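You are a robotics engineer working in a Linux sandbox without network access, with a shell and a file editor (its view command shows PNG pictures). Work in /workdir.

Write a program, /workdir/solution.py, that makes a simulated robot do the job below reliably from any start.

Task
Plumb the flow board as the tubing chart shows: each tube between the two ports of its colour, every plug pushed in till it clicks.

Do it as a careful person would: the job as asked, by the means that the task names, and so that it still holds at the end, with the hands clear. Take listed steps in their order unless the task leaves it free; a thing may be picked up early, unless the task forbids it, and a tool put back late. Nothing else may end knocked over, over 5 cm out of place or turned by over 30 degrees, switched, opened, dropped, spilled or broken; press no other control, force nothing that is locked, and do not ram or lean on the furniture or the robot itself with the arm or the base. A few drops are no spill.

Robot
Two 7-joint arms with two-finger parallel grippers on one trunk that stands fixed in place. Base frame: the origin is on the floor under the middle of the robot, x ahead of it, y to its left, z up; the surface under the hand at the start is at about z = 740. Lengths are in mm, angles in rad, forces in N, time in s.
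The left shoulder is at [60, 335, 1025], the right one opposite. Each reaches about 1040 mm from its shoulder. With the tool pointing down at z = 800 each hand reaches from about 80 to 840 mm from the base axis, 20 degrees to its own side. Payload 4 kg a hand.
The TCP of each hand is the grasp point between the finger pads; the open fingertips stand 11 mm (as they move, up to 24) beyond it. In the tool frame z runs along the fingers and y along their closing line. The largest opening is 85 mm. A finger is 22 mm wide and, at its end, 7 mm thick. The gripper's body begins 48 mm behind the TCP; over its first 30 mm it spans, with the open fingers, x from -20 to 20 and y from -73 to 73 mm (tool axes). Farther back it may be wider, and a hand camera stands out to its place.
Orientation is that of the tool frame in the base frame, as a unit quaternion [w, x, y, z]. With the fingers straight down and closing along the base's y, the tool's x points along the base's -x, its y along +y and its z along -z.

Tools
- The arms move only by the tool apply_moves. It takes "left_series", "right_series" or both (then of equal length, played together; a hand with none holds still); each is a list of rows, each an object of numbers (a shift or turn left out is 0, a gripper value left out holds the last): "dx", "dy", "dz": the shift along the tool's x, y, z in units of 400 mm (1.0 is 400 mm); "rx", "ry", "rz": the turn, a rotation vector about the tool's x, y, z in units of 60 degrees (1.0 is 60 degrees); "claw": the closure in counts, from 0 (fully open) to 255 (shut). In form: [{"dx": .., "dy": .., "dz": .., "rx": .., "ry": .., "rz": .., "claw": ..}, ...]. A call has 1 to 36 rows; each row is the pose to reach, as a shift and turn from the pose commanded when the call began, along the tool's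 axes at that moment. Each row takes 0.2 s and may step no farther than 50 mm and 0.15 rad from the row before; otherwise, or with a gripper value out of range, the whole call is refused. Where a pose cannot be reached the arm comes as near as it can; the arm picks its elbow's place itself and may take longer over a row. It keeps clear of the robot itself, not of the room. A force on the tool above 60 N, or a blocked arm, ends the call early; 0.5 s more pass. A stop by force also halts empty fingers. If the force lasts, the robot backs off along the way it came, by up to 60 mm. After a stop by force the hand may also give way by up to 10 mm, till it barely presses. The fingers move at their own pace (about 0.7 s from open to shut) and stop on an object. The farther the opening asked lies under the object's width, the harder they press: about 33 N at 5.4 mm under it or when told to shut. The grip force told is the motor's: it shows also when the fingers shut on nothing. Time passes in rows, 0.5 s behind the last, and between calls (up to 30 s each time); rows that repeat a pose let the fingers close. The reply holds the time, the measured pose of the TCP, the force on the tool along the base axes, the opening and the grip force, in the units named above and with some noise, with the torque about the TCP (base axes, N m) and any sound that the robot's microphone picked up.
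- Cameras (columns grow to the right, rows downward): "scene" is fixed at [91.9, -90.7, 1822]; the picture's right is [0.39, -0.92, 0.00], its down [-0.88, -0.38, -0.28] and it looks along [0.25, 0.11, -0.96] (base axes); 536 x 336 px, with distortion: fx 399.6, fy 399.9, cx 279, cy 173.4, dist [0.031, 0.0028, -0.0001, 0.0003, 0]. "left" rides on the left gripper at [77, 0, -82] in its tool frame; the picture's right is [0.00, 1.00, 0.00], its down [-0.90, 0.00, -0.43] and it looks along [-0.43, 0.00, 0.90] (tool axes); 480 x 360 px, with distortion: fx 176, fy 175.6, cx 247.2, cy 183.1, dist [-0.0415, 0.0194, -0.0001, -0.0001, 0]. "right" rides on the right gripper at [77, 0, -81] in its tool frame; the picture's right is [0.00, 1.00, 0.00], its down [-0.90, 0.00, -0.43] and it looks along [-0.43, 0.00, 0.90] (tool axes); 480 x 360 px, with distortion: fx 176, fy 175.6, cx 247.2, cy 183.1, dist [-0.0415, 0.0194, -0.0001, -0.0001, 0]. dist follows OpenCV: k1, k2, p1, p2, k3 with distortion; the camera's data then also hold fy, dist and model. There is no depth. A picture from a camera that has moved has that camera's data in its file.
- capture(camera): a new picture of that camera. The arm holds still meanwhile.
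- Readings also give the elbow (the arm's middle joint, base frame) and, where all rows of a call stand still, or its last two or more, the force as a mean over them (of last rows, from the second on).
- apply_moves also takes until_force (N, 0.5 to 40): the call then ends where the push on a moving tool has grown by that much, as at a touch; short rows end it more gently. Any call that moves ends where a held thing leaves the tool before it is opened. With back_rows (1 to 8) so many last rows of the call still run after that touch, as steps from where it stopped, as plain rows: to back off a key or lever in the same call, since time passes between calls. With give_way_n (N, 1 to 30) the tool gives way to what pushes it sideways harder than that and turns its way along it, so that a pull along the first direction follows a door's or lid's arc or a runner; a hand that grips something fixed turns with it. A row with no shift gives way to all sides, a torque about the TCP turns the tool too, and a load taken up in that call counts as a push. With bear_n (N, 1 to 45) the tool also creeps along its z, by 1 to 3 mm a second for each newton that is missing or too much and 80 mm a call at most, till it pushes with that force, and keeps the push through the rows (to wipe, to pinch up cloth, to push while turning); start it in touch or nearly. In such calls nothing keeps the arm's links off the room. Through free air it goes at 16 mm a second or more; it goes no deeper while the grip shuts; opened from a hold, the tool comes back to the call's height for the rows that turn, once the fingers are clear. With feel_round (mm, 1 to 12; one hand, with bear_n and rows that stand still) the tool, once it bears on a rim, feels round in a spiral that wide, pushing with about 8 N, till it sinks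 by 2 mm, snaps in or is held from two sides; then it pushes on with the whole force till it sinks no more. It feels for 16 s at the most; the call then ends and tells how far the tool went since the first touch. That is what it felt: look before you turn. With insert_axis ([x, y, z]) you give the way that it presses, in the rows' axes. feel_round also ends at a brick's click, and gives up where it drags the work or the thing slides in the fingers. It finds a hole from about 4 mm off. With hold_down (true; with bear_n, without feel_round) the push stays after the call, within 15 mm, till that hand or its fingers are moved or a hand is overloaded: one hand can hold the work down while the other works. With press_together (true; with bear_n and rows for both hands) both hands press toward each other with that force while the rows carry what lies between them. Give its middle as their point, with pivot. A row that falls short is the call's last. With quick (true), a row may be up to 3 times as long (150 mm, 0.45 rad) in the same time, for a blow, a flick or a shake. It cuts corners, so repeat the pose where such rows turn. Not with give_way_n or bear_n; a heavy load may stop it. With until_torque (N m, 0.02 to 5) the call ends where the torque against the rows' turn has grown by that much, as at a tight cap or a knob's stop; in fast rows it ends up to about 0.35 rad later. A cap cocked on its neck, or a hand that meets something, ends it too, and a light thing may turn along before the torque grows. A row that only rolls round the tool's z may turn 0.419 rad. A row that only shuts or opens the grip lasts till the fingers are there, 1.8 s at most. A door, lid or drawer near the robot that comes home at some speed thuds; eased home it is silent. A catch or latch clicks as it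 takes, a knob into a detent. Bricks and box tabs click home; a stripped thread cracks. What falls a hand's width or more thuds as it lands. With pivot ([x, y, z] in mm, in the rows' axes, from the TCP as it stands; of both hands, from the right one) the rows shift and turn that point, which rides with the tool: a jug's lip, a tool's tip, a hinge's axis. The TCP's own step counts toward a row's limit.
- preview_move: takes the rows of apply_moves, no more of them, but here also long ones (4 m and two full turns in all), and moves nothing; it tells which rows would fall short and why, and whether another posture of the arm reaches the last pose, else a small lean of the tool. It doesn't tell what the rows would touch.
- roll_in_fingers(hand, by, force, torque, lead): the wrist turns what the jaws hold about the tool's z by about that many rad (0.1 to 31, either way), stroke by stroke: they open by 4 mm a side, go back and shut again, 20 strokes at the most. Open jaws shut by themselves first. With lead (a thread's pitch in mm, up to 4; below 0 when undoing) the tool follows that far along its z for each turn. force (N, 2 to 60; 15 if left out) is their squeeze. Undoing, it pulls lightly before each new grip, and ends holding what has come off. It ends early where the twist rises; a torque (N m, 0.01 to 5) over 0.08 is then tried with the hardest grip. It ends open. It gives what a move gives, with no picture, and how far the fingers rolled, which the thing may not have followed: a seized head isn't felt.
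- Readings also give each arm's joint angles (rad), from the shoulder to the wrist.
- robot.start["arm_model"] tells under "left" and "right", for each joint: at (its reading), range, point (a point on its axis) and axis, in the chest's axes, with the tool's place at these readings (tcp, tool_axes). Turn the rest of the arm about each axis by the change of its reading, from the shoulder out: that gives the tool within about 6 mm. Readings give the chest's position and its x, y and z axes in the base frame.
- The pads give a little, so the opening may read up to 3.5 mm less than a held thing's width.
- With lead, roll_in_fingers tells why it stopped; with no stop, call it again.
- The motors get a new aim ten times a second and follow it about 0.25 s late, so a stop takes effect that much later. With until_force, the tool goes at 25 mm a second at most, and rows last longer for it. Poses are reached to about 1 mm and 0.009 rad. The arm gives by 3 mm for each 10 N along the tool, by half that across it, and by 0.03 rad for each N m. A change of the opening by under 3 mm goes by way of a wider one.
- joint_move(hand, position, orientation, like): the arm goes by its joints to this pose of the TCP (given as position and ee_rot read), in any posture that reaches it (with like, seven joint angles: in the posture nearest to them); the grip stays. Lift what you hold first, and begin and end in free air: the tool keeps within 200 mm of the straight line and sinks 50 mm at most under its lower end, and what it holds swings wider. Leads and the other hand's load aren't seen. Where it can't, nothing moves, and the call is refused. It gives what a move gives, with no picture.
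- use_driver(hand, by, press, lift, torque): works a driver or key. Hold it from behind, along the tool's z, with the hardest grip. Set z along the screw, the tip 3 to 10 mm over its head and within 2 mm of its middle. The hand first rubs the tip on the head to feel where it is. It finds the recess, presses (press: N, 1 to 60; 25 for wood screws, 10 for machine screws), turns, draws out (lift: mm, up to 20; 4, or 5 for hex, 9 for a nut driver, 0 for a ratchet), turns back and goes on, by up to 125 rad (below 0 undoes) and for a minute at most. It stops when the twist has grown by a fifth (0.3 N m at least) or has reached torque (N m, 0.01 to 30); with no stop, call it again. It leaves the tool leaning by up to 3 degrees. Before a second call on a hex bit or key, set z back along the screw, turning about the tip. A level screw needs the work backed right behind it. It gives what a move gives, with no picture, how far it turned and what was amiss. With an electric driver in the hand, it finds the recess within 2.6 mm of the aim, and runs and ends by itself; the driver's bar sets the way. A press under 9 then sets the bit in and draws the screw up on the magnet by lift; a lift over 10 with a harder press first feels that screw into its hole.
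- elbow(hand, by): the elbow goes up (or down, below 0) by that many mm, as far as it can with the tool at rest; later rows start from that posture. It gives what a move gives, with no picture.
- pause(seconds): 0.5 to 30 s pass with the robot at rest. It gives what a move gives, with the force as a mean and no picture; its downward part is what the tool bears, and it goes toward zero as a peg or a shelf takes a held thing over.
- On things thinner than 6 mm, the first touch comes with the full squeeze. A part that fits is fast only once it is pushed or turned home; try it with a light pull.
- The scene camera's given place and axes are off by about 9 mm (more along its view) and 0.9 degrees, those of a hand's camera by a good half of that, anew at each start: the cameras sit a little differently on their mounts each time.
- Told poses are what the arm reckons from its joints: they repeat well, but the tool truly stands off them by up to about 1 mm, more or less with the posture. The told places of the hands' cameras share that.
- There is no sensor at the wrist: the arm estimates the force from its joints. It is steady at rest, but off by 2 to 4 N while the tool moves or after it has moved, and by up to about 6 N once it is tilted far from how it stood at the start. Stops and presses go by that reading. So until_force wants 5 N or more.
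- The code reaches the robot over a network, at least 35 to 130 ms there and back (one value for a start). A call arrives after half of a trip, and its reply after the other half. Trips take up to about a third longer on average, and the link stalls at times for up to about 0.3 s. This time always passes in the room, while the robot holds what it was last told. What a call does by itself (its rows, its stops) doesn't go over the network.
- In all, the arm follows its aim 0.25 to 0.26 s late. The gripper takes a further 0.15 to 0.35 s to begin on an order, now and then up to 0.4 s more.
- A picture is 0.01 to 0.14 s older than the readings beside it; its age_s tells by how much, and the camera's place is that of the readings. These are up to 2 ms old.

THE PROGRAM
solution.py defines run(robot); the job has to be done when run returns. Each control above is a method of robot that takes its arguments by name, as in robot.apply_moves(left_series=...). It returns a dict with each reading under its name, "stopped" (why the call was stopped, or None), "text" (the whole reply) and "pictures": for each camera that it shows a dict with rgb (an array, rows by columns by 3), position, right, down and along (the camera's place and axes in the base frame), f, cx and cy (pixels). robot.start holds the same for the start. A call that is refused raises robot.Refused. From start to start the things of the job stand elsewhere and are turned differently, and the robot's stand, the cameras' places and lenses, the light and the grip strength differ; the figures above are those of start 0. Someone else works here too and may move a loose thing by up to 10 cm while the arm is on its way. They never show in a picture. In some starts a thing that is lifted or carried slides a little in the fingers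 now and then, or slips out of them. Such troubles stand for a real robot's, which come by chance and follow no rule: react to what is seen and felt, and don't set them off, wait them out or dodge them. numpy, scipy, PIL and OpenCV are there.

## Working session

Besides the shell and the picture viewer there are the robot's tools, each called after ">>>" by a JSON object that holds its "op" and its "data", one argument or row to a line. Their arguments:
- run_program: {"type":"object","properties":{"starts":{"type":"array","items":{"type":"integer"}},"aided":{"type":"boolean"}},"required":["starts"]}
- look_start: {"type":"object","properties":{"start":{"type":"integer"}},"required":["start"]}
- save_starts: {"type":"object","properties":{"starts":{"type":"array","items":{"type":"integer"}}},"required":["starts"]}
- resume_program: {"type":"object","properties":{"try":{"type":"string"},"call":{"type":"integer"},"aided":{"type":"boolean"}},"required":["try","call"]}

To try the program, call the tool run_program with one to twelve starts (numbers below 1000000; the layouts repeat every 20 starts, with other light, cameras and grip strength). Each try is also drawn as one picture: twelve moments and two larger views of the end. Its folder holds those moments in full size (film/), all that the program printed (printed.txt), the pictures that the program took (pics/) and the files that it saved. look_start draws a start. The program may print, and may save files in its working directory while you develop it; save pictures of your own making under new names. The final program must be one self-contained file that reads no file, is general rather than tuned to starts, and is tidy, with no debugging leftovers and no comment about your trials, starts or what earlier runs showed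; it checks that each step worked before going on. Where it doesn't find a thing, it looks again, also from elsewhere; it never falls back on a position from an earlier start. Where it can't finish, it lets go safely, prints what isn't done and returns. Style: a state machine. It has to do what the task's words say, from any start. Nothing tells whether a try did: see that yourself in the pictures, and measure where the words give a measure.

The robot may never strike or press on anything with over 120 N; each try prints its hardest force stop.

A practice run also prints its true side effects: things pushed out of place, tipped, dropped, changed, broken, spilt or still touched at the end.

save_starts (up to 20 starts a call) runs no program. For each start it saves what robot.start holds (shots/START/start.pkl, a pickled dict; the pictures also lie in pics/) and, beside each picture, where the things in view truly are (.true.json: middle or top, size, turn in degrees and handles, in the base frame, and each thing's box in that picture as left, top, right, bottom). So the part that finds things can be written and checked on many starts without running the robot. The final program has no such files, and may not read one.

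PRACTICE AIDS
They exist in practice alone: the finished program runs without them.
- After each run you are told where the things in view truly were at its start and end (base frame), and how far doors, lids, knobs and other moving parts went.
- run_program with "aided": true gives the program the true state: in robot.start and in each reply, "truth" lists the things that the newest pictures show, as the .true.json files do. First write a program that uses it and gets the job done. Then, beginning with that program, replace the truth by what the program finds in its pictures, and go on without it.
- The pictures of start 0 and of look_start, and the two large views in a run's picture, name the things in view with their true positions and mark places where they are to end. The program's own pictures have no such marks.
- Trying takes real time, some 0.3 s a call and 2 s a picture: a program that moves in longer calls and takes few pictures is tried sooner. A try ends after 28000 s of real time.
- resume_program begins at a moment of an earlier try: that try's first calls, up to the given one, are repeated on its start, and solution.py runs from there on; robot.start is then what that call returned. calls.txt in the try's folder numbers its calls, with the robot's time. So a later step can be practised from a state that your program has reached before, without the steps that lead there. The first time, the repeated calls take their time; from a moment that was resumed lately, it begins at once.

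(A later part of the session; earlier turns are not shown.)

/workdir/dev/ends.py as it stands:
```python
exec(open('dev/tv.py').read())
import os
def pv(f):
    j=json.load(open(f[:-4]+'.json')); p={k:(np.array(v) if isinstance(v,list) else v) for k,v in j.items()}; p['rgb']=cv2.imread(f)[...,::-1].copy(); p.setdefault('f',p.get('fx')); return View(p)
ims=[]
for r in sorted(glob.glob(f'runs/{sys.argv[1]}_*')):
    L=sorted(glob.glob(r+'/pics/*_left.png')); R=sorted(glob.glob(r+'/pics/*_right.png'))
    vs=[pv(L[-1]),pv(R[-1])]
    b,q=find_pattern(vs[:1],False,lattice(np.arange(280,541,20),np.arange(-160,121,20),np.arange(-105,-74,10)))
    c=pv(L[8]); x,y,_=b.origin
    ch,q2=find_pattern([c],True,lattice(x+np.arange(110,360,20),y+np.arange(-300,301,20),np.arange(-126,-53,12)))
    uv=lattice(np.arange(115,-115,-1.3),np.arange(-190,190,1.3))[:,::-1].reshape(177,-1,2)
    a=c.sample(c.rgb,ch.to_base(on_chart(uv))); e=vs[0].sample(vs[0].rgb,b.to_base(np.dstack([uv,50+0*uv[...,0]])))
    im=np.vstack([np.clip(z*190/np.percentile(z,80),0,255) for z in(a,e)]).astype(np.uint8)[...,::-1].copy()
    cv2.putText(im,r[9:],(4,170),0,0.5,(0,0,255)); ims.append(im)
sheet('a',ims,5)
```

>>> {"op": "run_program", "data": {
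  "starts": [981,983,985,989,995,996,997,999,51000,73204,120412,654318],
  "aided": false
}}

```text
start 981: the program ran to its end; ended at 641 s after 333 calls; force stops 0; side effects: none; picture: runs/109_start981/film.png
truly, at the start (base frame, mm): red tube middle [532.0, -277.0, 744.0]; red tube plug middle [441.0, -242.0, 747.0], turned -94.0 degrees; red tube plug middle [439.0, -306.0, 747.0], turned -75.0 degrees; yellow tube middle [577.0, -278.0, 744.0]; yellow tube plug middle [537.0, -125.0, 747.0], turned 15.0 degrees; yellow tube plug middle [610.0, -432.0, 747.0], turned -167.0 degrees; blue tube middle [392.0, -321.0, 742.0]; blue tube plug middle [291.0, -295.0, 747.0], turned 118.0 degrees; blue tube plug middle [328.0, -350.0, 747.0], turned 122.0 degrees; green tube middle [417.0, 403.0, 743.0]; green tube plug middle [324.0, 433.0, 747.0], turned 90.0 degrees; green tube plug middle [326.0, 367.0, 747.0], turned 90.0 degrees; black tube middle [505.0, 244.0, 743.0]; black tube plug middle [414.0, 280.0, 747.0], turned 86.0 degrees; black tube plug middle [413.0, 214.0, 747.0], turned 86.0 degrees; tubing chart middle [731.0, 7.0, 873.0], turned -71.0 degrees
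truly, at the end (base frame, mm): red tube middle [376.0, 144.0, 803.0]; red tube plug middle [358.0, 73.0, 795.0], turned 92.0 degrees; red tube plug middle [419.0, 137.0, 795.0], turned -70.0 degrees; yellow tube middle [362.0, 73.0, 854.0]; yellow tube plug middle [403.0, 73.0, 796.0], turned 78.0 degrees; yellow tube plug middle [404.0, 28.0, 795.0], turned -69.0 degrees; blue tube middle [423.0, 27.0, 809.0]; blue tube plug middle [358.0, 27.0, 795.0], turned 13.0 degrees; blue tube plug middle [452.0, -22.0, 795.0], turned -70.0 degrees; green tube middle [412.0, -146.0, 876.0]; green tube plug middle [378.0, -89.0, 796.0], turned 71.0 degrees; green tube plug middle [454.0, -147.0, 795.0], turned -87.0 degrees; black tube middle [316.0, -112.0, 804.0]; black tube plug middle [379.0, -134.0, 795.0], turned -64.0 degrees; black tube plug middle [325.0, -45.0, 795.0], turned 159.0 degrees; flow board middle [392.0, -3.0, 762.0], turned -89.0 degrees
All tubes are plumbed as the chart shows.

start 983: the program ran to its end; ended at 584 s after 313 calls; force stops 0; side effects: none; picture: runs/109_start983/film.png
truly, at the start (base frame, mm): red tube middle [410.0, -332.0, 743.0]; red tube plug middle [312.0, -330.0, 747.0], turned 107.0 degrees; red tube plug middle [333.0, -392.0, 747.0], turned 106.0 degrees; yellow tube middle [472.0, -330.0, 743.0]; yellow tube plug middle [486.0, -173.0, 747.0], turned -8.0 degrees; yellow tube plug middle [456.0, -488.0, 747.0], turned -4.0 degrees; blue tube middle [452.0, -465.0, 746.0]; blue tube plug middle [400.0, -421.0, 747.0], turned 89.0 degrees; blue tube plug middle [401.0, -487.0, 747.0], turned 88.0 degrees; green tube middle [447.0, 288.0, 743.0]; green tube plug middle [364.0, 340.0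, 747.0], turned 76.0 degrees; green tube plug middle [350.0, 275.0, 747.0], turned 76.0 degrees; black tube middle [443.0, 189.0, 743.0]; black tube plug middle [346.0, 198.0, 747.0], turned 102.0 degrees; black tube plug middle [362.0, 134.0, 747.0], turned 103.0 degrees; tubing chart middle [640.0, -125.0, 873.0], turned -80.0 degrees
truly, at the end (base frame, mm): red tube middle [331.0, 40.0, 803.0]; red tube plug middle [308.0, -28.0, 795.0], turned 93.0 degrees; red tube plug middle [376.0, 30.0, 795.0], turned -71.0 degrees; yellow tube middle [323.0, -34.0, 868.0]; yellow tube plug middle [353.0, -32.0, 795.0], turned 53.0 degrees; yellow tube plug middle [350.0, -78.0, 795.0], turned -45.0 degrees; blue tube middle [379.0, -81.0, 814.0]; blue tube plug middle [304.0, -74.0, 795.0], turned 28.0 degrees; blue tube plug middle [393.0, -133.0, 795.0], turned -71.0 degrees; green tube middle [341.0, -254.0, 874.0]; green tube plug middle [313.0, -191.0, 796.0], turned 72.0 degrees; green tube plug middle [383.0, -257.0, 795.0], turned -87.0 degrees; black tube middle [279.0, -210.0, 877.0]; black tube plug middle [264.0, -142.0, 795.0], turned 71.0 degrees; black tube plug middle [309.0, -236.0, 795.0], turned -94.0 degrees; flow board middle [335.0, -108.0, 762.0], turned -95.0 degrees
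All tubes are plumbed as the chart shows.

start 985: the program ran to its end; ended at 672 s after 364 calls; force stops 0; side effects: none; picture: runs/109_start985/film.png
truly, at the start (base frame, mm): red tube middle [510.0, -291.0, 743.0]; red tube plug middle [439.0, -224.0, 747.0], turned 64.0 degrees; red tube plug middle [413.0, -284.0, 747.0], turned 65.0 degrees; yellow tube middle [635.0, -298.0, 744.0]; yellow tube plug middle [648.0, -140.0, 747.0], turned -8.0 degrees; yellow tube plug middle [624.0, -455.0, 747.0], turned -107.0 degrees; blue tube middle [634.0, -349.0, 743.0]; blue tube plug middle [538.0, -320.0, 747.0], turned 92.0 degrees; blue tube plug middle [546.0, -391.0, 747.0], turned 93.0 degrees; green tube middle [563.0, 444.0, 743.0]; green tube plug middle [466.0, 430.0, 747.0], turned 116.0 degrees; green tube plug middle [497.0, 372.0, 747.0], turned 116.0 degrees; black tube middle [615.0, 306.0, 743.0]; black tube plug middle [517.0, 297.0, 747.0], turned 113.0 degrees; black tube plug middle [545.0, 237.0, 747.0], turned 113.0 degrees; flow board middle [486.0, 8.0, 762.0], turned -87.0 degrees
truly, at the end (base frame, mm): red tube middle [468.0, 154.0, 804.0]; red tube plug middle [449.0, 84.0, 795.0], turned 88.0 degrees; red tube plug middle [510.0, 149.0, 796.0], turned -69.0 degrees; yellow tube middle [485.0, 29.0, 863.0]; yellow tube plug middle [495.0, 86.0, 796.0], turned 65.0 degrees; yellow tube plug middle [497.0, 40.0, 796.0], turned -68.0 degrees; blue tube middle [518.0, 48.0, 804.0]; blue tube plug middle [451.0, 38.0, 795.0], turned 88.0 degrees; blue tube plug middle [547.0, -9.0, 795.0], turned -14.0 degrees; green tube middle [479.0, -149.0, 820.0]; green tube plug middle [552.0, -134.0, 795.0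], turned -49.0 degrees; green tube plug middle [474.0, -77.0, 795.0], turned 69.0 degrees; black tube middle [475.0, -62.0, 800.0]; black tube plug middle [419.0, -35.0, 795.0], turned 3.0 degrees; black tube plug middle [477.0, -122.0, 795.0], turned -83.0 degrees; flow board middle [486.0, 8.0, 762.0], turned -87.0 degrees
All tubes are plumbed as the chart shows.

start 989: the program ran to its end; ended at 630 s after 334 calls; force stops 0; side effects: none; picture: runs/109_start989/film.png
truly, at the start (base frame, mm): red tube middle [476.0, -229.0, 743.0]; red tube plug middle [379.0, -243.0, 747.0], turned 117.0 degrees; red tube plug middle [411.0, -304.0, 747.0], turned -152.0 degrees; yellow tube middle [568.0, -289.0, 743.0]; yellow tube plug middle [525.0, -139.0, 747.0], turned 27.0 degrees; yellow tube plug middle [576.0, -445.0, 747.0], turned -5.0 degrees; blue tube middle [418.0, -320.0, 743.0]; blue tube plug middle [323.0, -345.0, 747.0], turned 122.0 degrees; blue tube plug middle [360.0, -399.0, 747.0], turned 122.0 degrees; green tube middle [493.0, 259.0, 744.0]; green tube plug middle [411.0, 311.0, 747.0], turned 76.0 degrees; green tube plug middle [396.0, 246.0, 747.0], turned 84.0 degrees; black tube middle [418.0, 246.0, 743.0]; black tube plug middle [333.0, 295.0, 747.0], turned 78.0 degrees; black tube plug middle [321.0, 230.0, 747.0], turned 78.0 degrees; flow board middle [371.0, 4.0, 762.0], turned -94.0 degrees
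truly, at the end (base frame, mm): red tube middle [364.0, 151.0, 804.0]; red tube plug middle [343.0, 83.0, 795.0], turned 94.0 degrees; red tube plug middle [410.0, 142.0, 795.0], turned -70.0 degrees; yellow tube middle [358.0, 79.0, 869.0]; yellow tube plug middle [388.0, 80.0, 796.0], turned 49.0 degrees; yellow tube plug middle [386.0, 34.0, 796.0], turned -46.0 degrees; blue tube middle [411.0, 47.0, 810.0]; blue tube plug middle [340.0, 37.0, 796.0], turned 92.0 degrees; blue tube plug middle [430.0, -20.0, 795.0], turned -70.0 degrees; green tube middle [415.0, -86.0, 808.0]; green tube plug middle [351.0, -80.0, 795.0], turned 24.0 degrees; green tube plug middle [422.0, -145.0, 795.0], turned -86.0 degrees; black tube middle [319.0, -98.0, 879.0]; black tube plug middle [300.0, -32.0, 796.0], turned 72.0 degrees; black tube plug middle [348.0, -125.0, 795.0], turned -91.0 degrees; flow board middle [371.0, 4.0, 762.0], turned -94.0 degrees
All tubes are plumbed as the chart shows.

start 995: the program ran to its end; ended at 630 s after 324 calls; force stops 0; side effects: none; picture: runs/109_start995/film.png
truly, at the start (base frame, mm): red tube middle [397.0, -241.0, 743.0]; red tube plug middle [317.0, -185.0, 747.0], turned 73.0 degrees; red tube plug middle [300.0, -248.0, 747.0], turned 73.0 degrees; yellow tube middle [477.0, -225.0, 743.0]; yellow tube plug middle [469.0, -67.0, 747.0], turned 0.0 degrees; yellow tube plug middle [486.0, -382.0, 747.0], turned 180.0 degrees; blue tube middle [339.0, -398.0, 743.0]; blue tube plug middle [242.0, -387.0, 747.0], turned 62.0 degrees; green tube middle [421.0, 352.0, 743.0]; green tube plug middle [361.0, 428.0, 747.0], turned 56.0 degrees; green tube plug middle [326.0, 373.0, 747.0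], turned 56.0 degrees; black tube middle [342.0, 295.0, 743.0]; black tube plug middle [253.0, 335.0, 747.0], turned 83.0 degrees; black tube plug middle [247.0, 270.0, 747.0], turned 83.0 degrees; tubing chart middle [674.0, 47.0, 873.0], turned -104.0 degrees; flow board middle [321.0, 51.0, 762.0], turned -93.0 degrees
truly, at the end (base frame, mm): red tube middle [315.0, 200.0, 803.0]; red tube plug middle [293.0, 131.0, 795.0], turned 92.0 degrees; red tube plug middle [359.0, 190.0, 796.0], turned -69.0 degrees; yellow tube middle [307.0, 126.0, 867.0]; yellow tube plug middle [338.0, 128.0, 795.0], turned 67.0 degrees; yellow tube plug middle [336.0, 82.0, 795.0], turned -70.0 degrees; blue tube middle [301.0, 23.0, 845.0]; blue tube plug middle [380.0, 28.0, 795.0], turned -69.0 degrees; blue tube plug middle [290.0, 84.0, 795.0], turned 47.0 degrees; green tube middle [305.0, -102.0, 858.0]; green tube plug middle [373.0, -97.0, 795.0], turned -48.0 degrees; green tube plug middle [301.0, -32.0, 795.0], turned 70.0 degrees; black tube middle [249.0, -63.0, 866.0]; black tube plug middle [251.0, 15.0, 795.0], turned 71.0 degrees; black tube plug middle [299.0, -78.0, 795.0], turned -100.0 degrees; flow board middle [321.0, 51.0, 762.0], turned -93.0 degrees
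All tubes are plumbed as the chart shows.

start 996: the program ran to its end; ended at 891 s after 449 calls; force stops 0; side effects: none; picture: runs/109_start996/film.png
truly, at the start (base frame, mm): red tube middle [517.0, -343.0, 743.0]; red tube plug middle [420.0, -350.0, 747.0], turned 111.0 degrees; red tube plug middle [446.0, -410.0, 747.0], turned 111.0 degrees; yellow tube middle [620.0, -378.0, 743.0]; yellow tube plug middle [593.0, -223.0, 747.0], turned 7.0 degrees; yellow tube plug middle [648.0, -534.0, 747.0], turned -173.0 degrees; blue tube middle [481.0, -487.0, 743.0]; blue tube plug middle [383.0, -482.0, 747.0], turned 105.0 degrees; blue tube plug middle [402.0, -546.0, 747.0], turned 105.0 degrees; green tube middle [508.0, 294.0, 743.0]; green tube plug middle [411.0, 284.0, 747.0], turned 113.0 degrees; green tube plug middle [439.0, 224.0, 747.0], turned 113.0 degrees; black tube middle [444.0, 95.0, 743.0]; black tube plug middle [387.0, 174.0, 747.0], turned 52.0 degrees; black tube plug middle [350.0, 120.0, 747.0], turned 57.0 degrees; flow board middle [455.0, -110.0, 763.0], turned -93.0 degrees
truly, at the end (base frame, mm): red tube middle [493.0, 3.0, 811.0]; red tube plug middle [425.0, -32.0, 795.0], turned 80.0 degrees; red tube plug middle [491.0, 28.0, 795.0], turned 0.0 degrees; yellow tube middle [433.0, -31.0, 857.0]; yellow tube plug middle [471.0, -34.0, 796.0], turned 76.0 degrees; yellow tube plug middle [469.0, -80.0, 795.0], turned -70.0 degrees; blue tube middle [494.0, -68.0, 808.0]; blue tube plug middle [423.0, -78.0, 796.0], turned 87.0 degrees; blue tube plug middle [514.0, -133.0, 795.0], turned -70.0 degrees; green tube middle [469.0, -253.0, 876.0]; green tube plug middle [436.0, -195.0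, 796.0], turned 72.0 degrees; green tube plug middle [509.0, -258.0, 795.0], turned -85.0 degrees; black tube middle [374.0, -219.0, 805.0]; black tube plug middle [434.0, -240.0, 795.0], turned -46.0 degrees; black tube plug middle [385.0, -148.0, 795.0], turned 160.0 degrees; flow board middle [455.0, -110.0, 762.0], turned -92.0 degrees
plug_in (black): the plug didn't click in the port 'waste'
plug_in (black): the plug didn't click in the port 'waste'
All tubes are plumbed as the chart shows.

start 997: the program ran to its end; ended at 602 s after 314 calls; force stops 0; side effects: none; picture: runs/109_start997/film.png
truly, at the start (base frame, mm): red tube middle [496.0, -171.0, 744.0]; red tube plug middle [398.0, -163.0, 747.0], turned 105.0 degrees; red tube plug middle [415.0, -227.0, 747.0], turned 105.0 degrees; yellow tube middle [517.0, -213.0, 743.0]; yellow tube plug middle [521.0, -55.0, 747.0], turned 81.0 degrees; yellow tube plug middle [513.0, -371.0, 747.0], turned 176.0 degrees; blue tube middle [398.0, -337.0, 743.0]; blue tube plug middle [301.0, -329.0, 747.0], turned 103.0 degrees; blue tube plug middle [318.0, -392.0, 747.0], turned 103.0 degrees; green tube middle [472.0, 435.0, 743.0]; green tube plug middle [375.0, 450.0, 747.0], turned 99.0 degrees; green tube plug middle [388.0, 385.0, 747.0], turned 99.0 degrees; black tube middle [529.0, 323.0, 743.0]; black tube plug middle [433.0, 343.0, 747.0], turned 96.0 degrees; black tube plug middle [442.0, 278.0, 747.0], turned 96.0 degrees; flow board middle [391.0, 50.0, 762.0], turned -88.0 degrees
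truly, at the end (base frame, mm): red tube middle [371.0, 196.0, 803.0]; red tube plug middle [354.0, 125.0, 795.0], turned 88.0 degrees; red tube plug middle [415.0, 191.0, 795.0], turned -72.0 degrees; yellow tube middle [360.0, 132.0, 836.0]; yellow tube plug middle [400.0, 127.0, 795.0], turned 115.0 degrees; yellow tube plug middle [402.0, 81.0, 796.0], turned -112.0 degrees; blue tube middle [374.0, 19.0, 842.0]; blue tube plug middle [452.0, 32.0, 795.0], turned -71.0 degrees; blue tube plug middle [356.0, 79.0, 795.0], turned 46.0 degrees; green tube middle [380.0, -106.0, 830.0]; green tube plug middle [457.0, -93.0, 795.0], turned -53.0 degrees; green tube plug middle [379.0, -36.0, 796.0], turned 70.0 degrees; black tube middle [309.0, -70.0, 822.0]; black tube plug middle [381.0, -81.0, 795.0], turned -55.0 degrees; black tube plug middle [324.0, 7.0, 795.0], turned 71.0 degrees; tubing chart middle [709.0, -76.0, 873.0], turned -79.0 degrees
All tubes are plumbed as the chart shows.

start 999: the program ran to its end; ended at 651 s after 346 calls; force stops 0; side effects: none; picture: runs/109_start999/film.png
truly, at the start (base frame, mm): red tube middle [458.0, -204.0, 743.0]; red tube plug middle [365.0, -174.0, 747.0], turned 90.0 degrees; red tube plug middle [367.0, -240.0, 747.0], turned 90.0 degrees; yellow tube middle [604.0, -213.0, 743.0]; yellow tube plug middle [585.0, -56.0, 747.0], turned 4.0 degrees; yellow tube plug middle [623.0, -370.0, 747.0], turned -177.0 degrees; blue tube middle [543.0, -341.0, 743.0]; blue tube plug middle [456.0, -296.0, 747.0], turned 80.0 degrees; blue tube plug middle [447.0, -361.0, 747.0], turned 80.0 degrees; green tube middle [562.0, 393.0, 743.0]; green tube plug middle [496.0, 465.0,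 747.0], turned 60.0 degrees; green tube plug middle [465.0, 407.0, 747.0], turned 60.0 degrees; black tube middle [450.0, 306.0, 743.0]; black tube plug middle [361.0, 344.0, 747.0], turned 85.0 degrees; black tube plug middle [357.0, 278.0, 747.0], turned 85.0 degrees; flow board middle [458.0, 50.0, 762.0], turned -89.0 degrees
truly, at the end (base frame, mm): red tube middle [446.0, 197.0, 803.0]; red tube plug middle [424.0, 127.0, 795.0], turned 78.0 degrees; red tube plug middle [486.0, 191.0, 795.0], turned -71.0 degrees; yellow tube middle [459.0, 72.0, 864.0]; yellow tube plug middle [470.0, 128.0, 796.0], turned 57.0 degrees; yellow tube plug middle [470.0, 81.0, 795.0], turned -57.0 degrees; blue tube middle [494.0, 97.0, 811.0]; blue tube plug middle [424.0, 81.0, 795.0], turned 92.0 degrees; blue tube plug middle [518.0, 31.0, 795.0], turned -69.0 degrees; green tube middle [475.0, -96.0, 872.0]; green tube plug middle [444.0, -35.0, 795.0], turned 71.0 degrees; green tube plug middle [519.0, -94.0, 795.0], turned -91.0 degrees; black tube middle [371.0, -67.0, 830.0]; black tube plug middle [444.0, -80.0, 795.0], turned -51.0 degrees; black tube plug middle [390.0, 10.0, 795.0], turned 69.0 degrees; tubing chart middle [748.0, -77.0, 873.0], turned -101.0 degrees
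All tubes are plumbed as the chart shows.

start 51000: the program ran to its end; ended at 617 s after 325 calls; force stops 0; side effects: none; picture: runs/109_start51000/film.png
truly, at the start (base frame, mm): red tube middle [447.0, -254.0, 743.0]; red tube plug middle [358.0, -200.0, 747.0], turned 69.0 degrees; red tube plug middle [364.0, -245.0, 747.0], turned 137.0 degrees; yellow tube middle [515.0, -215.0, 743.0]; yellow tube plug middle [484.0, -60.0, 747.0], turned 8.0 degrees; yellow tube plug middle [546.0, -370.0, 747.0], turned -172.0 degrees; blue tube middle [442.0, -314.0, 743.0]; blue tube plug middle [344.0, -321.0, 747.0], turned 111.0 degrees; blue tube plug middle [369.0, -378.0, 747.0], turned 109.0 degrees; green tube middle [370.0, 415.0, 743.0]; green tube plug middle [282.0, 458.0, 747.0], turned 82.0 degrees; green tube plug middle [275.0, 392.0, 747.0], turned 82.0 degrees; black tube middle [392.0, 268.0, 743.0]; black tube plug middle [318.0, 332.0, 747.0], turned 66.0 degrees; black tube plug middle [294.0, 271.0, 747.0], turned 67.0 degrees; tubing chart middle [682.0, 28.0, 873.0], turned -102.0 degrees
truly, at the end (base frame, mm): red tube middle [312.0, 193.0, 806.0]; red tube plug middle [361.0, 181.0, 795.0], turned -69.0 degrees; red tube plug middle [298.0, 118.0, 795.0], turned 47.0 degrees; yellow tube middle [299.0, 118.0, 848.0]; yellow tube plug middle [343.0, 118.0, 795.0], turned 80.0 degrees; yellow tube plug middle [343.0, 72.0, 795.0], turned -70.0 degrees; blue tube middle [369.0, 89.0, 811.0]; blue tube plug middle [298.0, 72.0, 795.0], turned 95.0 degrees; blue tube plug middle [390.0, 21.0, 795.0], turned -69.0 degrees; green tube middle [344.0, -107.0, 872.0]; green tube plug middle [315.0, -44.0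, 795.0], turned 73.0 degrees; green tube plug middle [390.0, -105.0, 795.0], turned -95.0 degrees; black tube middle [276.0, -69.0, 875.0]; black tube plug middle [262.0, 1.0, 795.0], turned 72.0 degrees; black tube plug middle [315.0, -89.0, 795.0], turned -103.0 degrees; flow board middle [330.0, 41.0, 762.0], turned -90.0 degrees
All tubes are plumbed as the chart shows.

start 73204: the program ran to its end; ended at 639 s after 332 calls; force stops 0; side effects: none; picture: runs/109_start73204/film.png
truly, at the start (base frame, mm): red tube middle [494.0, -227.0, 744.0]; red tube plug middle [396.0, -233.0, 747.0], turned 110.0 degrees; red tube plug middle [423.0, -293.0, 747.0], turned -172.0 degrees; yellow tube middle [542.0, -231.0, 743.0]; yellow tube plug middle [554.0, -74.0, 747.0], turned -4.0 degrees; yellow tube plug middle [525.0, -388.0, 747.0], turned 168.0 degrees; blue tube middle [393.0, -307.0, 743.0]; blue tube plug middle [296.0, -318.0, 747.0], turned 114.0 degrees; blue tube plug middle [325.0, -378.0, 747.0], turned 114.0 degrees; green tube middle [447.0, 356.0, 743.0]; green tube plug middle [365.0, 408.0, 747.0], turned 76.0 degrees; green tube plug middle [350.0, 344.0, 747.0], turned 76.0 degrees; black tube middle [477.0, 209.0, 743.0]; black tube plug middle [399.0, 269.0, 747.0], turned 70.0 degrees; black tube plug middle [379.0, 206.0, 747.0], turned 75.0 degrees; tubing chart middle [684.0, -6.0, 873.0], turned -88.0 degrees
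truly, at the end (base frame, mm): red tube middle [357.0, 136.0, 802.0]; red tube plug middle [347.0, 65.0, 795.0], turned 92.0 degrees; red tube plug middle [403.0, 135.0, 795.0], turned -70.0 degrees; yellow tube middle [351.0, 73.0, 838.0]; yellow tube plug middle [392.0, 69.0, 795.0], turned 76.0 degrees; yellow tube plug middle [397.0, 24.0, 796.0], turned -69.0 degrees; blue tube middle [424.0, 37.0, 801.0]; blue tube plug middle [352.0, 19.0, 795.0], turned 94.0 degrees; blue tube plug middle [449.0, -22.0, 795.0], turned -69.0 degrees; green tube middle [415.0, -155.0, 871.0]; green tube plug middle [381.0, -94.0, 796.0], turned 71.0 degrees; green tube plug middle [462.0, -146.0, 795.0], turned -91.0 degrees; black tube middle [388.0, -76.0, 803.0]; black tube plug middle [324.0, -55.0, 795.0], turned 54.0 degrees; black tube plug middle [386.0, -139.0, 795.0], turned -96.0 degrees; flow board middle [388.0, -8.0, 762.0], turned -84.0 degrees
All tubes are plumbed as the chart shows.

start 120412: the program ran to its end; ended at 635 s after 335 calls; force stops 0; side effects: none; picture: runs/109_start120412/film.png
truly, at the start (base frame, mm): red tube middle [535.0, -188.0, 743.0]; red tube plug middle [437.0, -179.0, 747.0], turned 103.0 degrees; red tube plug middle [454.0, -243.0, 747.0], turned 103.0 degrees; yellow tube middle [579.0, -250.0, 743.0]; yellow tube plug middle [627.0, -100.0, 747.0], turned -21.0 degrees; yellow tube plug middle [532.0, -401.0, 747.0], turned 156.0 degrees; blue tube middle [637.0, -306.0, 745.0]; blue tube plug middle [550.0, -267.0, 747.0], turned 84.0 degrees; blue tube plug middle [541.0, -321.0, 748.0], turned 169.0 degrees; green tube middle [640.0, 383.0, 743.0]; green tube plug middle [572.0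, 453.0, 747.0], turned 62.0 degrees; green tube plug middle [543.0, 394.0, 747.0], turned 62.0 degrees; black tube middle [520.0, 263.0, 743.0]; black tube plug middle [448.0, 330.0, 747.0], turned 64.0 degrees; black tube plug middle [422.0, 269.0, 747.0], turned 65.0 degrees; flow board middle [479.0, 36.0, 762.0], turned -87.0 degrees
truly, at the end (base frame, mm): red tube middle [458.0, 182.0, 803.0]; red tube plug middle [442.0, 112.0, 795.0], turned 92.0 degrees; red tube plug middle [502.0, 178.0, 795.0], turned -69.0 degrees; yellow tube middle [449.0, 115.0, 852.0]; yellow tube plug middle [488.0, 114.0, 795.0], turned 69.0 degrees; yellow tube plug middle [491.0, 67.0, 795.0], turned -70.0 degrees; blue tube middle [464.0, 26.0, 801.0]; blue tube plug middle [541.0, 19.0, 796.0], turned -152.0 degrees; blue tube plug middle [445.0, 66.0, 795.0], turned 58.0 degrees; green tube middle [475.0, -123.0, 844.0]; green tube plug middle [547.0, -106.0, 795.0], turned -49.0 degrees; green tube plug middle [469.0, -50.0, 796.0], turned 69.0 degrees; black tube middle [415.0, -92.0, 854.0]; black tube plug middle [413.0, -7.0, 796.0], turned 72.0 degrees; black tube plug middle [471.0, -95.0, 795.0], turned -91.0 degrees; flow board middle [479.0, 36.0, 762.0], turned -87.0 degrees
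All tubes are plumbed as the chart shows.

start 654318: the program ran to its end; ended at 689 s after 363 calls; force stops 0; side effects: none; picture: runs/109_start654318/film.png
truly, at the start (base frame, mm): red tube middle [495.0, -244.0, 745.0]; red tube plug middle [399.0, -225.0, 747.0], turned 98.0 degrees; red tube plug middle [409.0, -290.0, 747.0], turned 100.0 degrees; yellow tube middle [523.0, -237.0, 743.0]; yellow tube plug middle [538.0, -80.0, 747.0], turned -8.0 degrees; yellow tube plug middle [507.0, -394.0, 747.0], turned -6.0 degrees; blue tube middle [454.0, -367.0, 742.0]; blue tube plug middle [362.0, -339.0, 747.0], turned 94.0 degrees; blue tube plug middle [369.0, -405.0, 747.0], turned 95.0 degrees; green tube middle [417.0, 403.0, 743.0]; green tube plug middle [323.0, 430.0, 747.0], turned 91.0 degrees; green tube plug middle [327.0, 364.0, 747.0], turned 91.0 degrees; black tube middle [484.0, 310.0, 743.0]; black tube plug middle [391.0, 280.0, 747.0], turned 125.0 degrees; black tube plug middle [431.0, 228.0, 747.0], turned 126.0 degrees; flow board middle [390.0, 3.0, 762.0], turned -92.0 degrees
truly, at the end (base frame, mm): red tube middle [428.0, 120.0, 813.0]; red tube plug middle [359.0, 81.0, 795.0], turned 84.0 degrees; red tube plug middle [424.0, 142.0, 796.0], turned -18.0 degrees; yellow tube middle [370.0, 82.0, 860.0]; yellow tube plug middle [405.0, 80.0, 796.0], turned 70.0 degrees; yellow tube plug middle [404.0, 34.0, 795.0], turned -69.0 degrees; blue tube middle [432.0, 42.0, 808.0]; blue tube plug middle [358.0, 35.0, 795.0], turned 60.0 degrees; blue tube plug middle [450.0, -18.0, 795.0], turned -69.0 degrees; green tube middle [403.0, -143.0, 874.0]; green tube plug middle [373.0, -81.0,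 795.0], turned 71.0 degrees; green tube plug middle [446.0, -143.0, 795.0], turned -93.0 degrees; black tube middle [352.0, -94.0, 879.0]; black tube plug middle [321.0, -35.0, 795.0], turned 72.0 degrees; black tube plug middle [372.0, -126.0, 795.0], turned -75.0 degrees; flow board middle [390.0, 3.0, 762.0], turned -92.0 degrees
plug_in (black): the plug slipped from the right hand
All tubes are plumbed as the chart shows.
```

```bash
cd /workdir && python dev/ends.py 109
```

```text
(no output)
```

View /workdir/v/a.png

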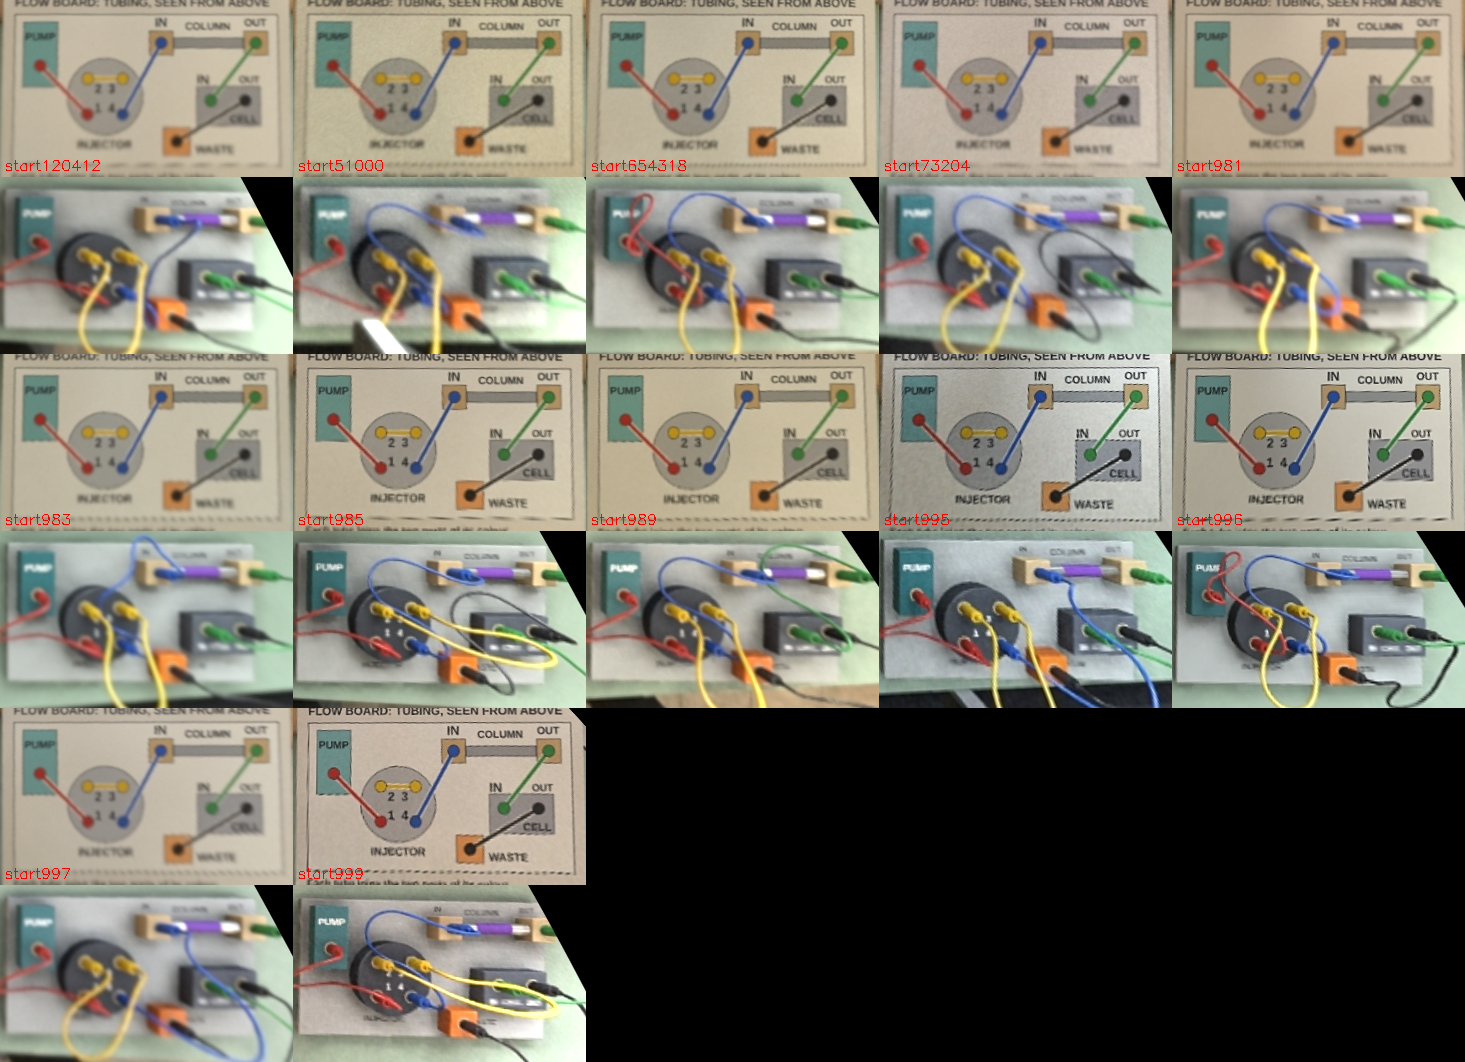

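View /workdir/runs/109_start996/film.png

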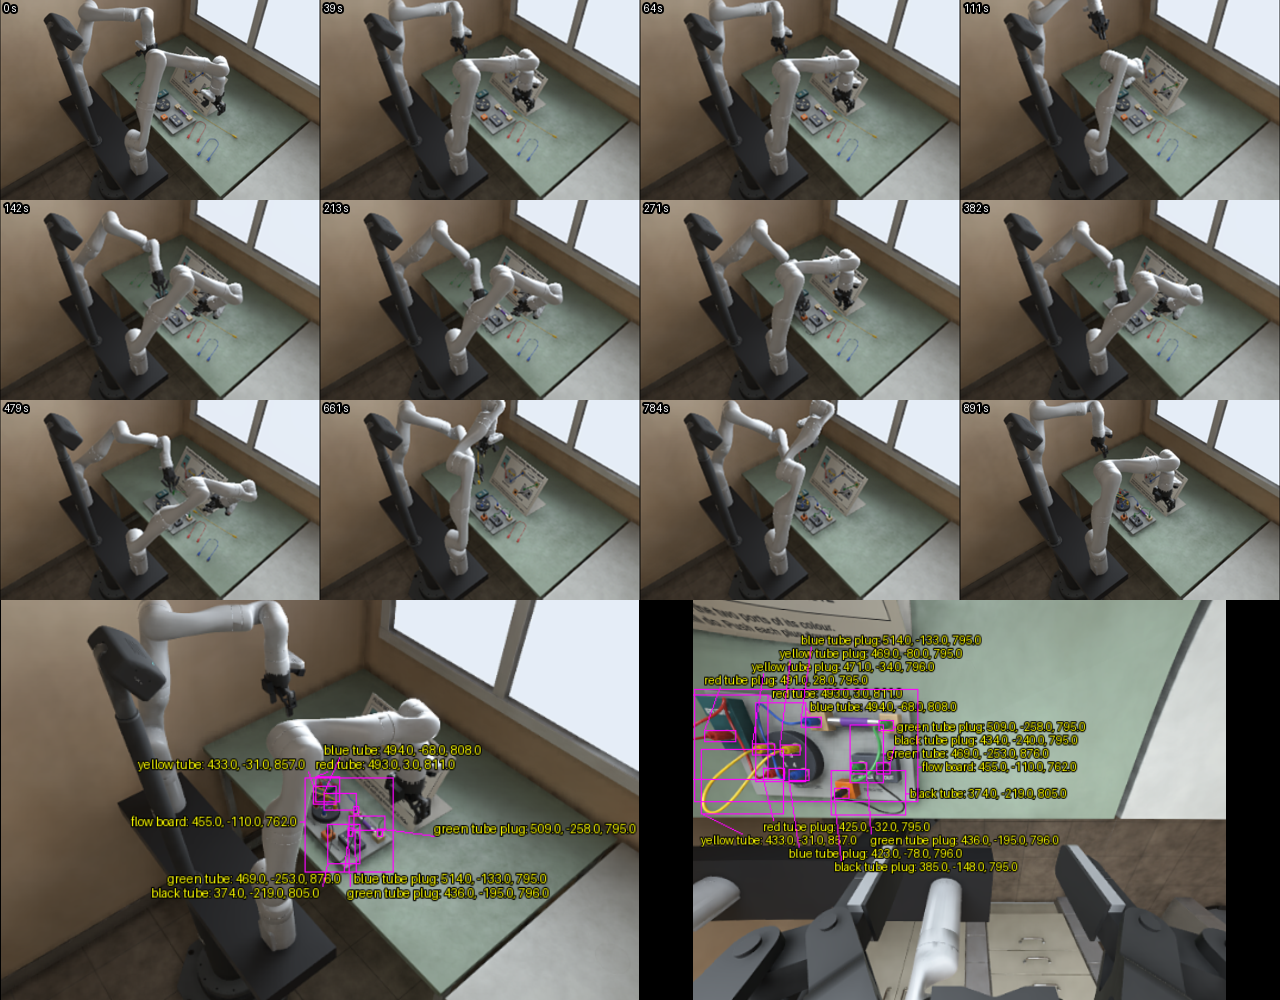

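```bash
cd /workdir && cmp solution.py runs/109_start996/solution.py && cmp solution.py runs/108_start962/solution.py && echo "same file as run"; grep -nE "open\(|imread|imwrite|np\.save|np\.load|pickle|truth|say\(" solution.py; grep -nE "print\(" solution.py; grep -niE "#.*(trial|start [0-9]|earlier run|debug)" solution.py; for d in runs/033_* runs/082_* runs/086_*; do if ! grep -q "All tubes are plumbed" $d/printed.txt; then echo "--- $d"; grep -v '^ *#' $d/printed.txt | tail -3 | cut -c1-200; fi; done
```

```text
same file as run
962:            print(f"{state.name.lower()} ({self.colour or 'setting up'}): {setback}")
1042:            print(f"The board has moved by up to {moved:.0f} mm.")
1467:        print(f"check: no plug is to be seen in {', '.join(sorted(unseen))}")
1570:                print(f"finish: {setback}")
1572:        print(f"Not plumbed: {', '.join(undone)}." if undone else "All tubes are plumbed as the chart shows.")
--- runs/033_start115
recover (blue): the right hand didn't arrive: out of reach
pick_up (blue): the right hand shut to 0.0 mm, not on a plug
Not plumbed: blue.
--- runs/082_start820
pick_up (blue): no plug of this tube can be got at
pick_up (blue): no plug of this tube can be got at
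Not plumbed: blue.
--- runs/086_start820
pick_up (red): the right hand didn't arrive: out of reach
recover (red): the right hand didn't arrive: out of reach
Not plumbed: red.
```

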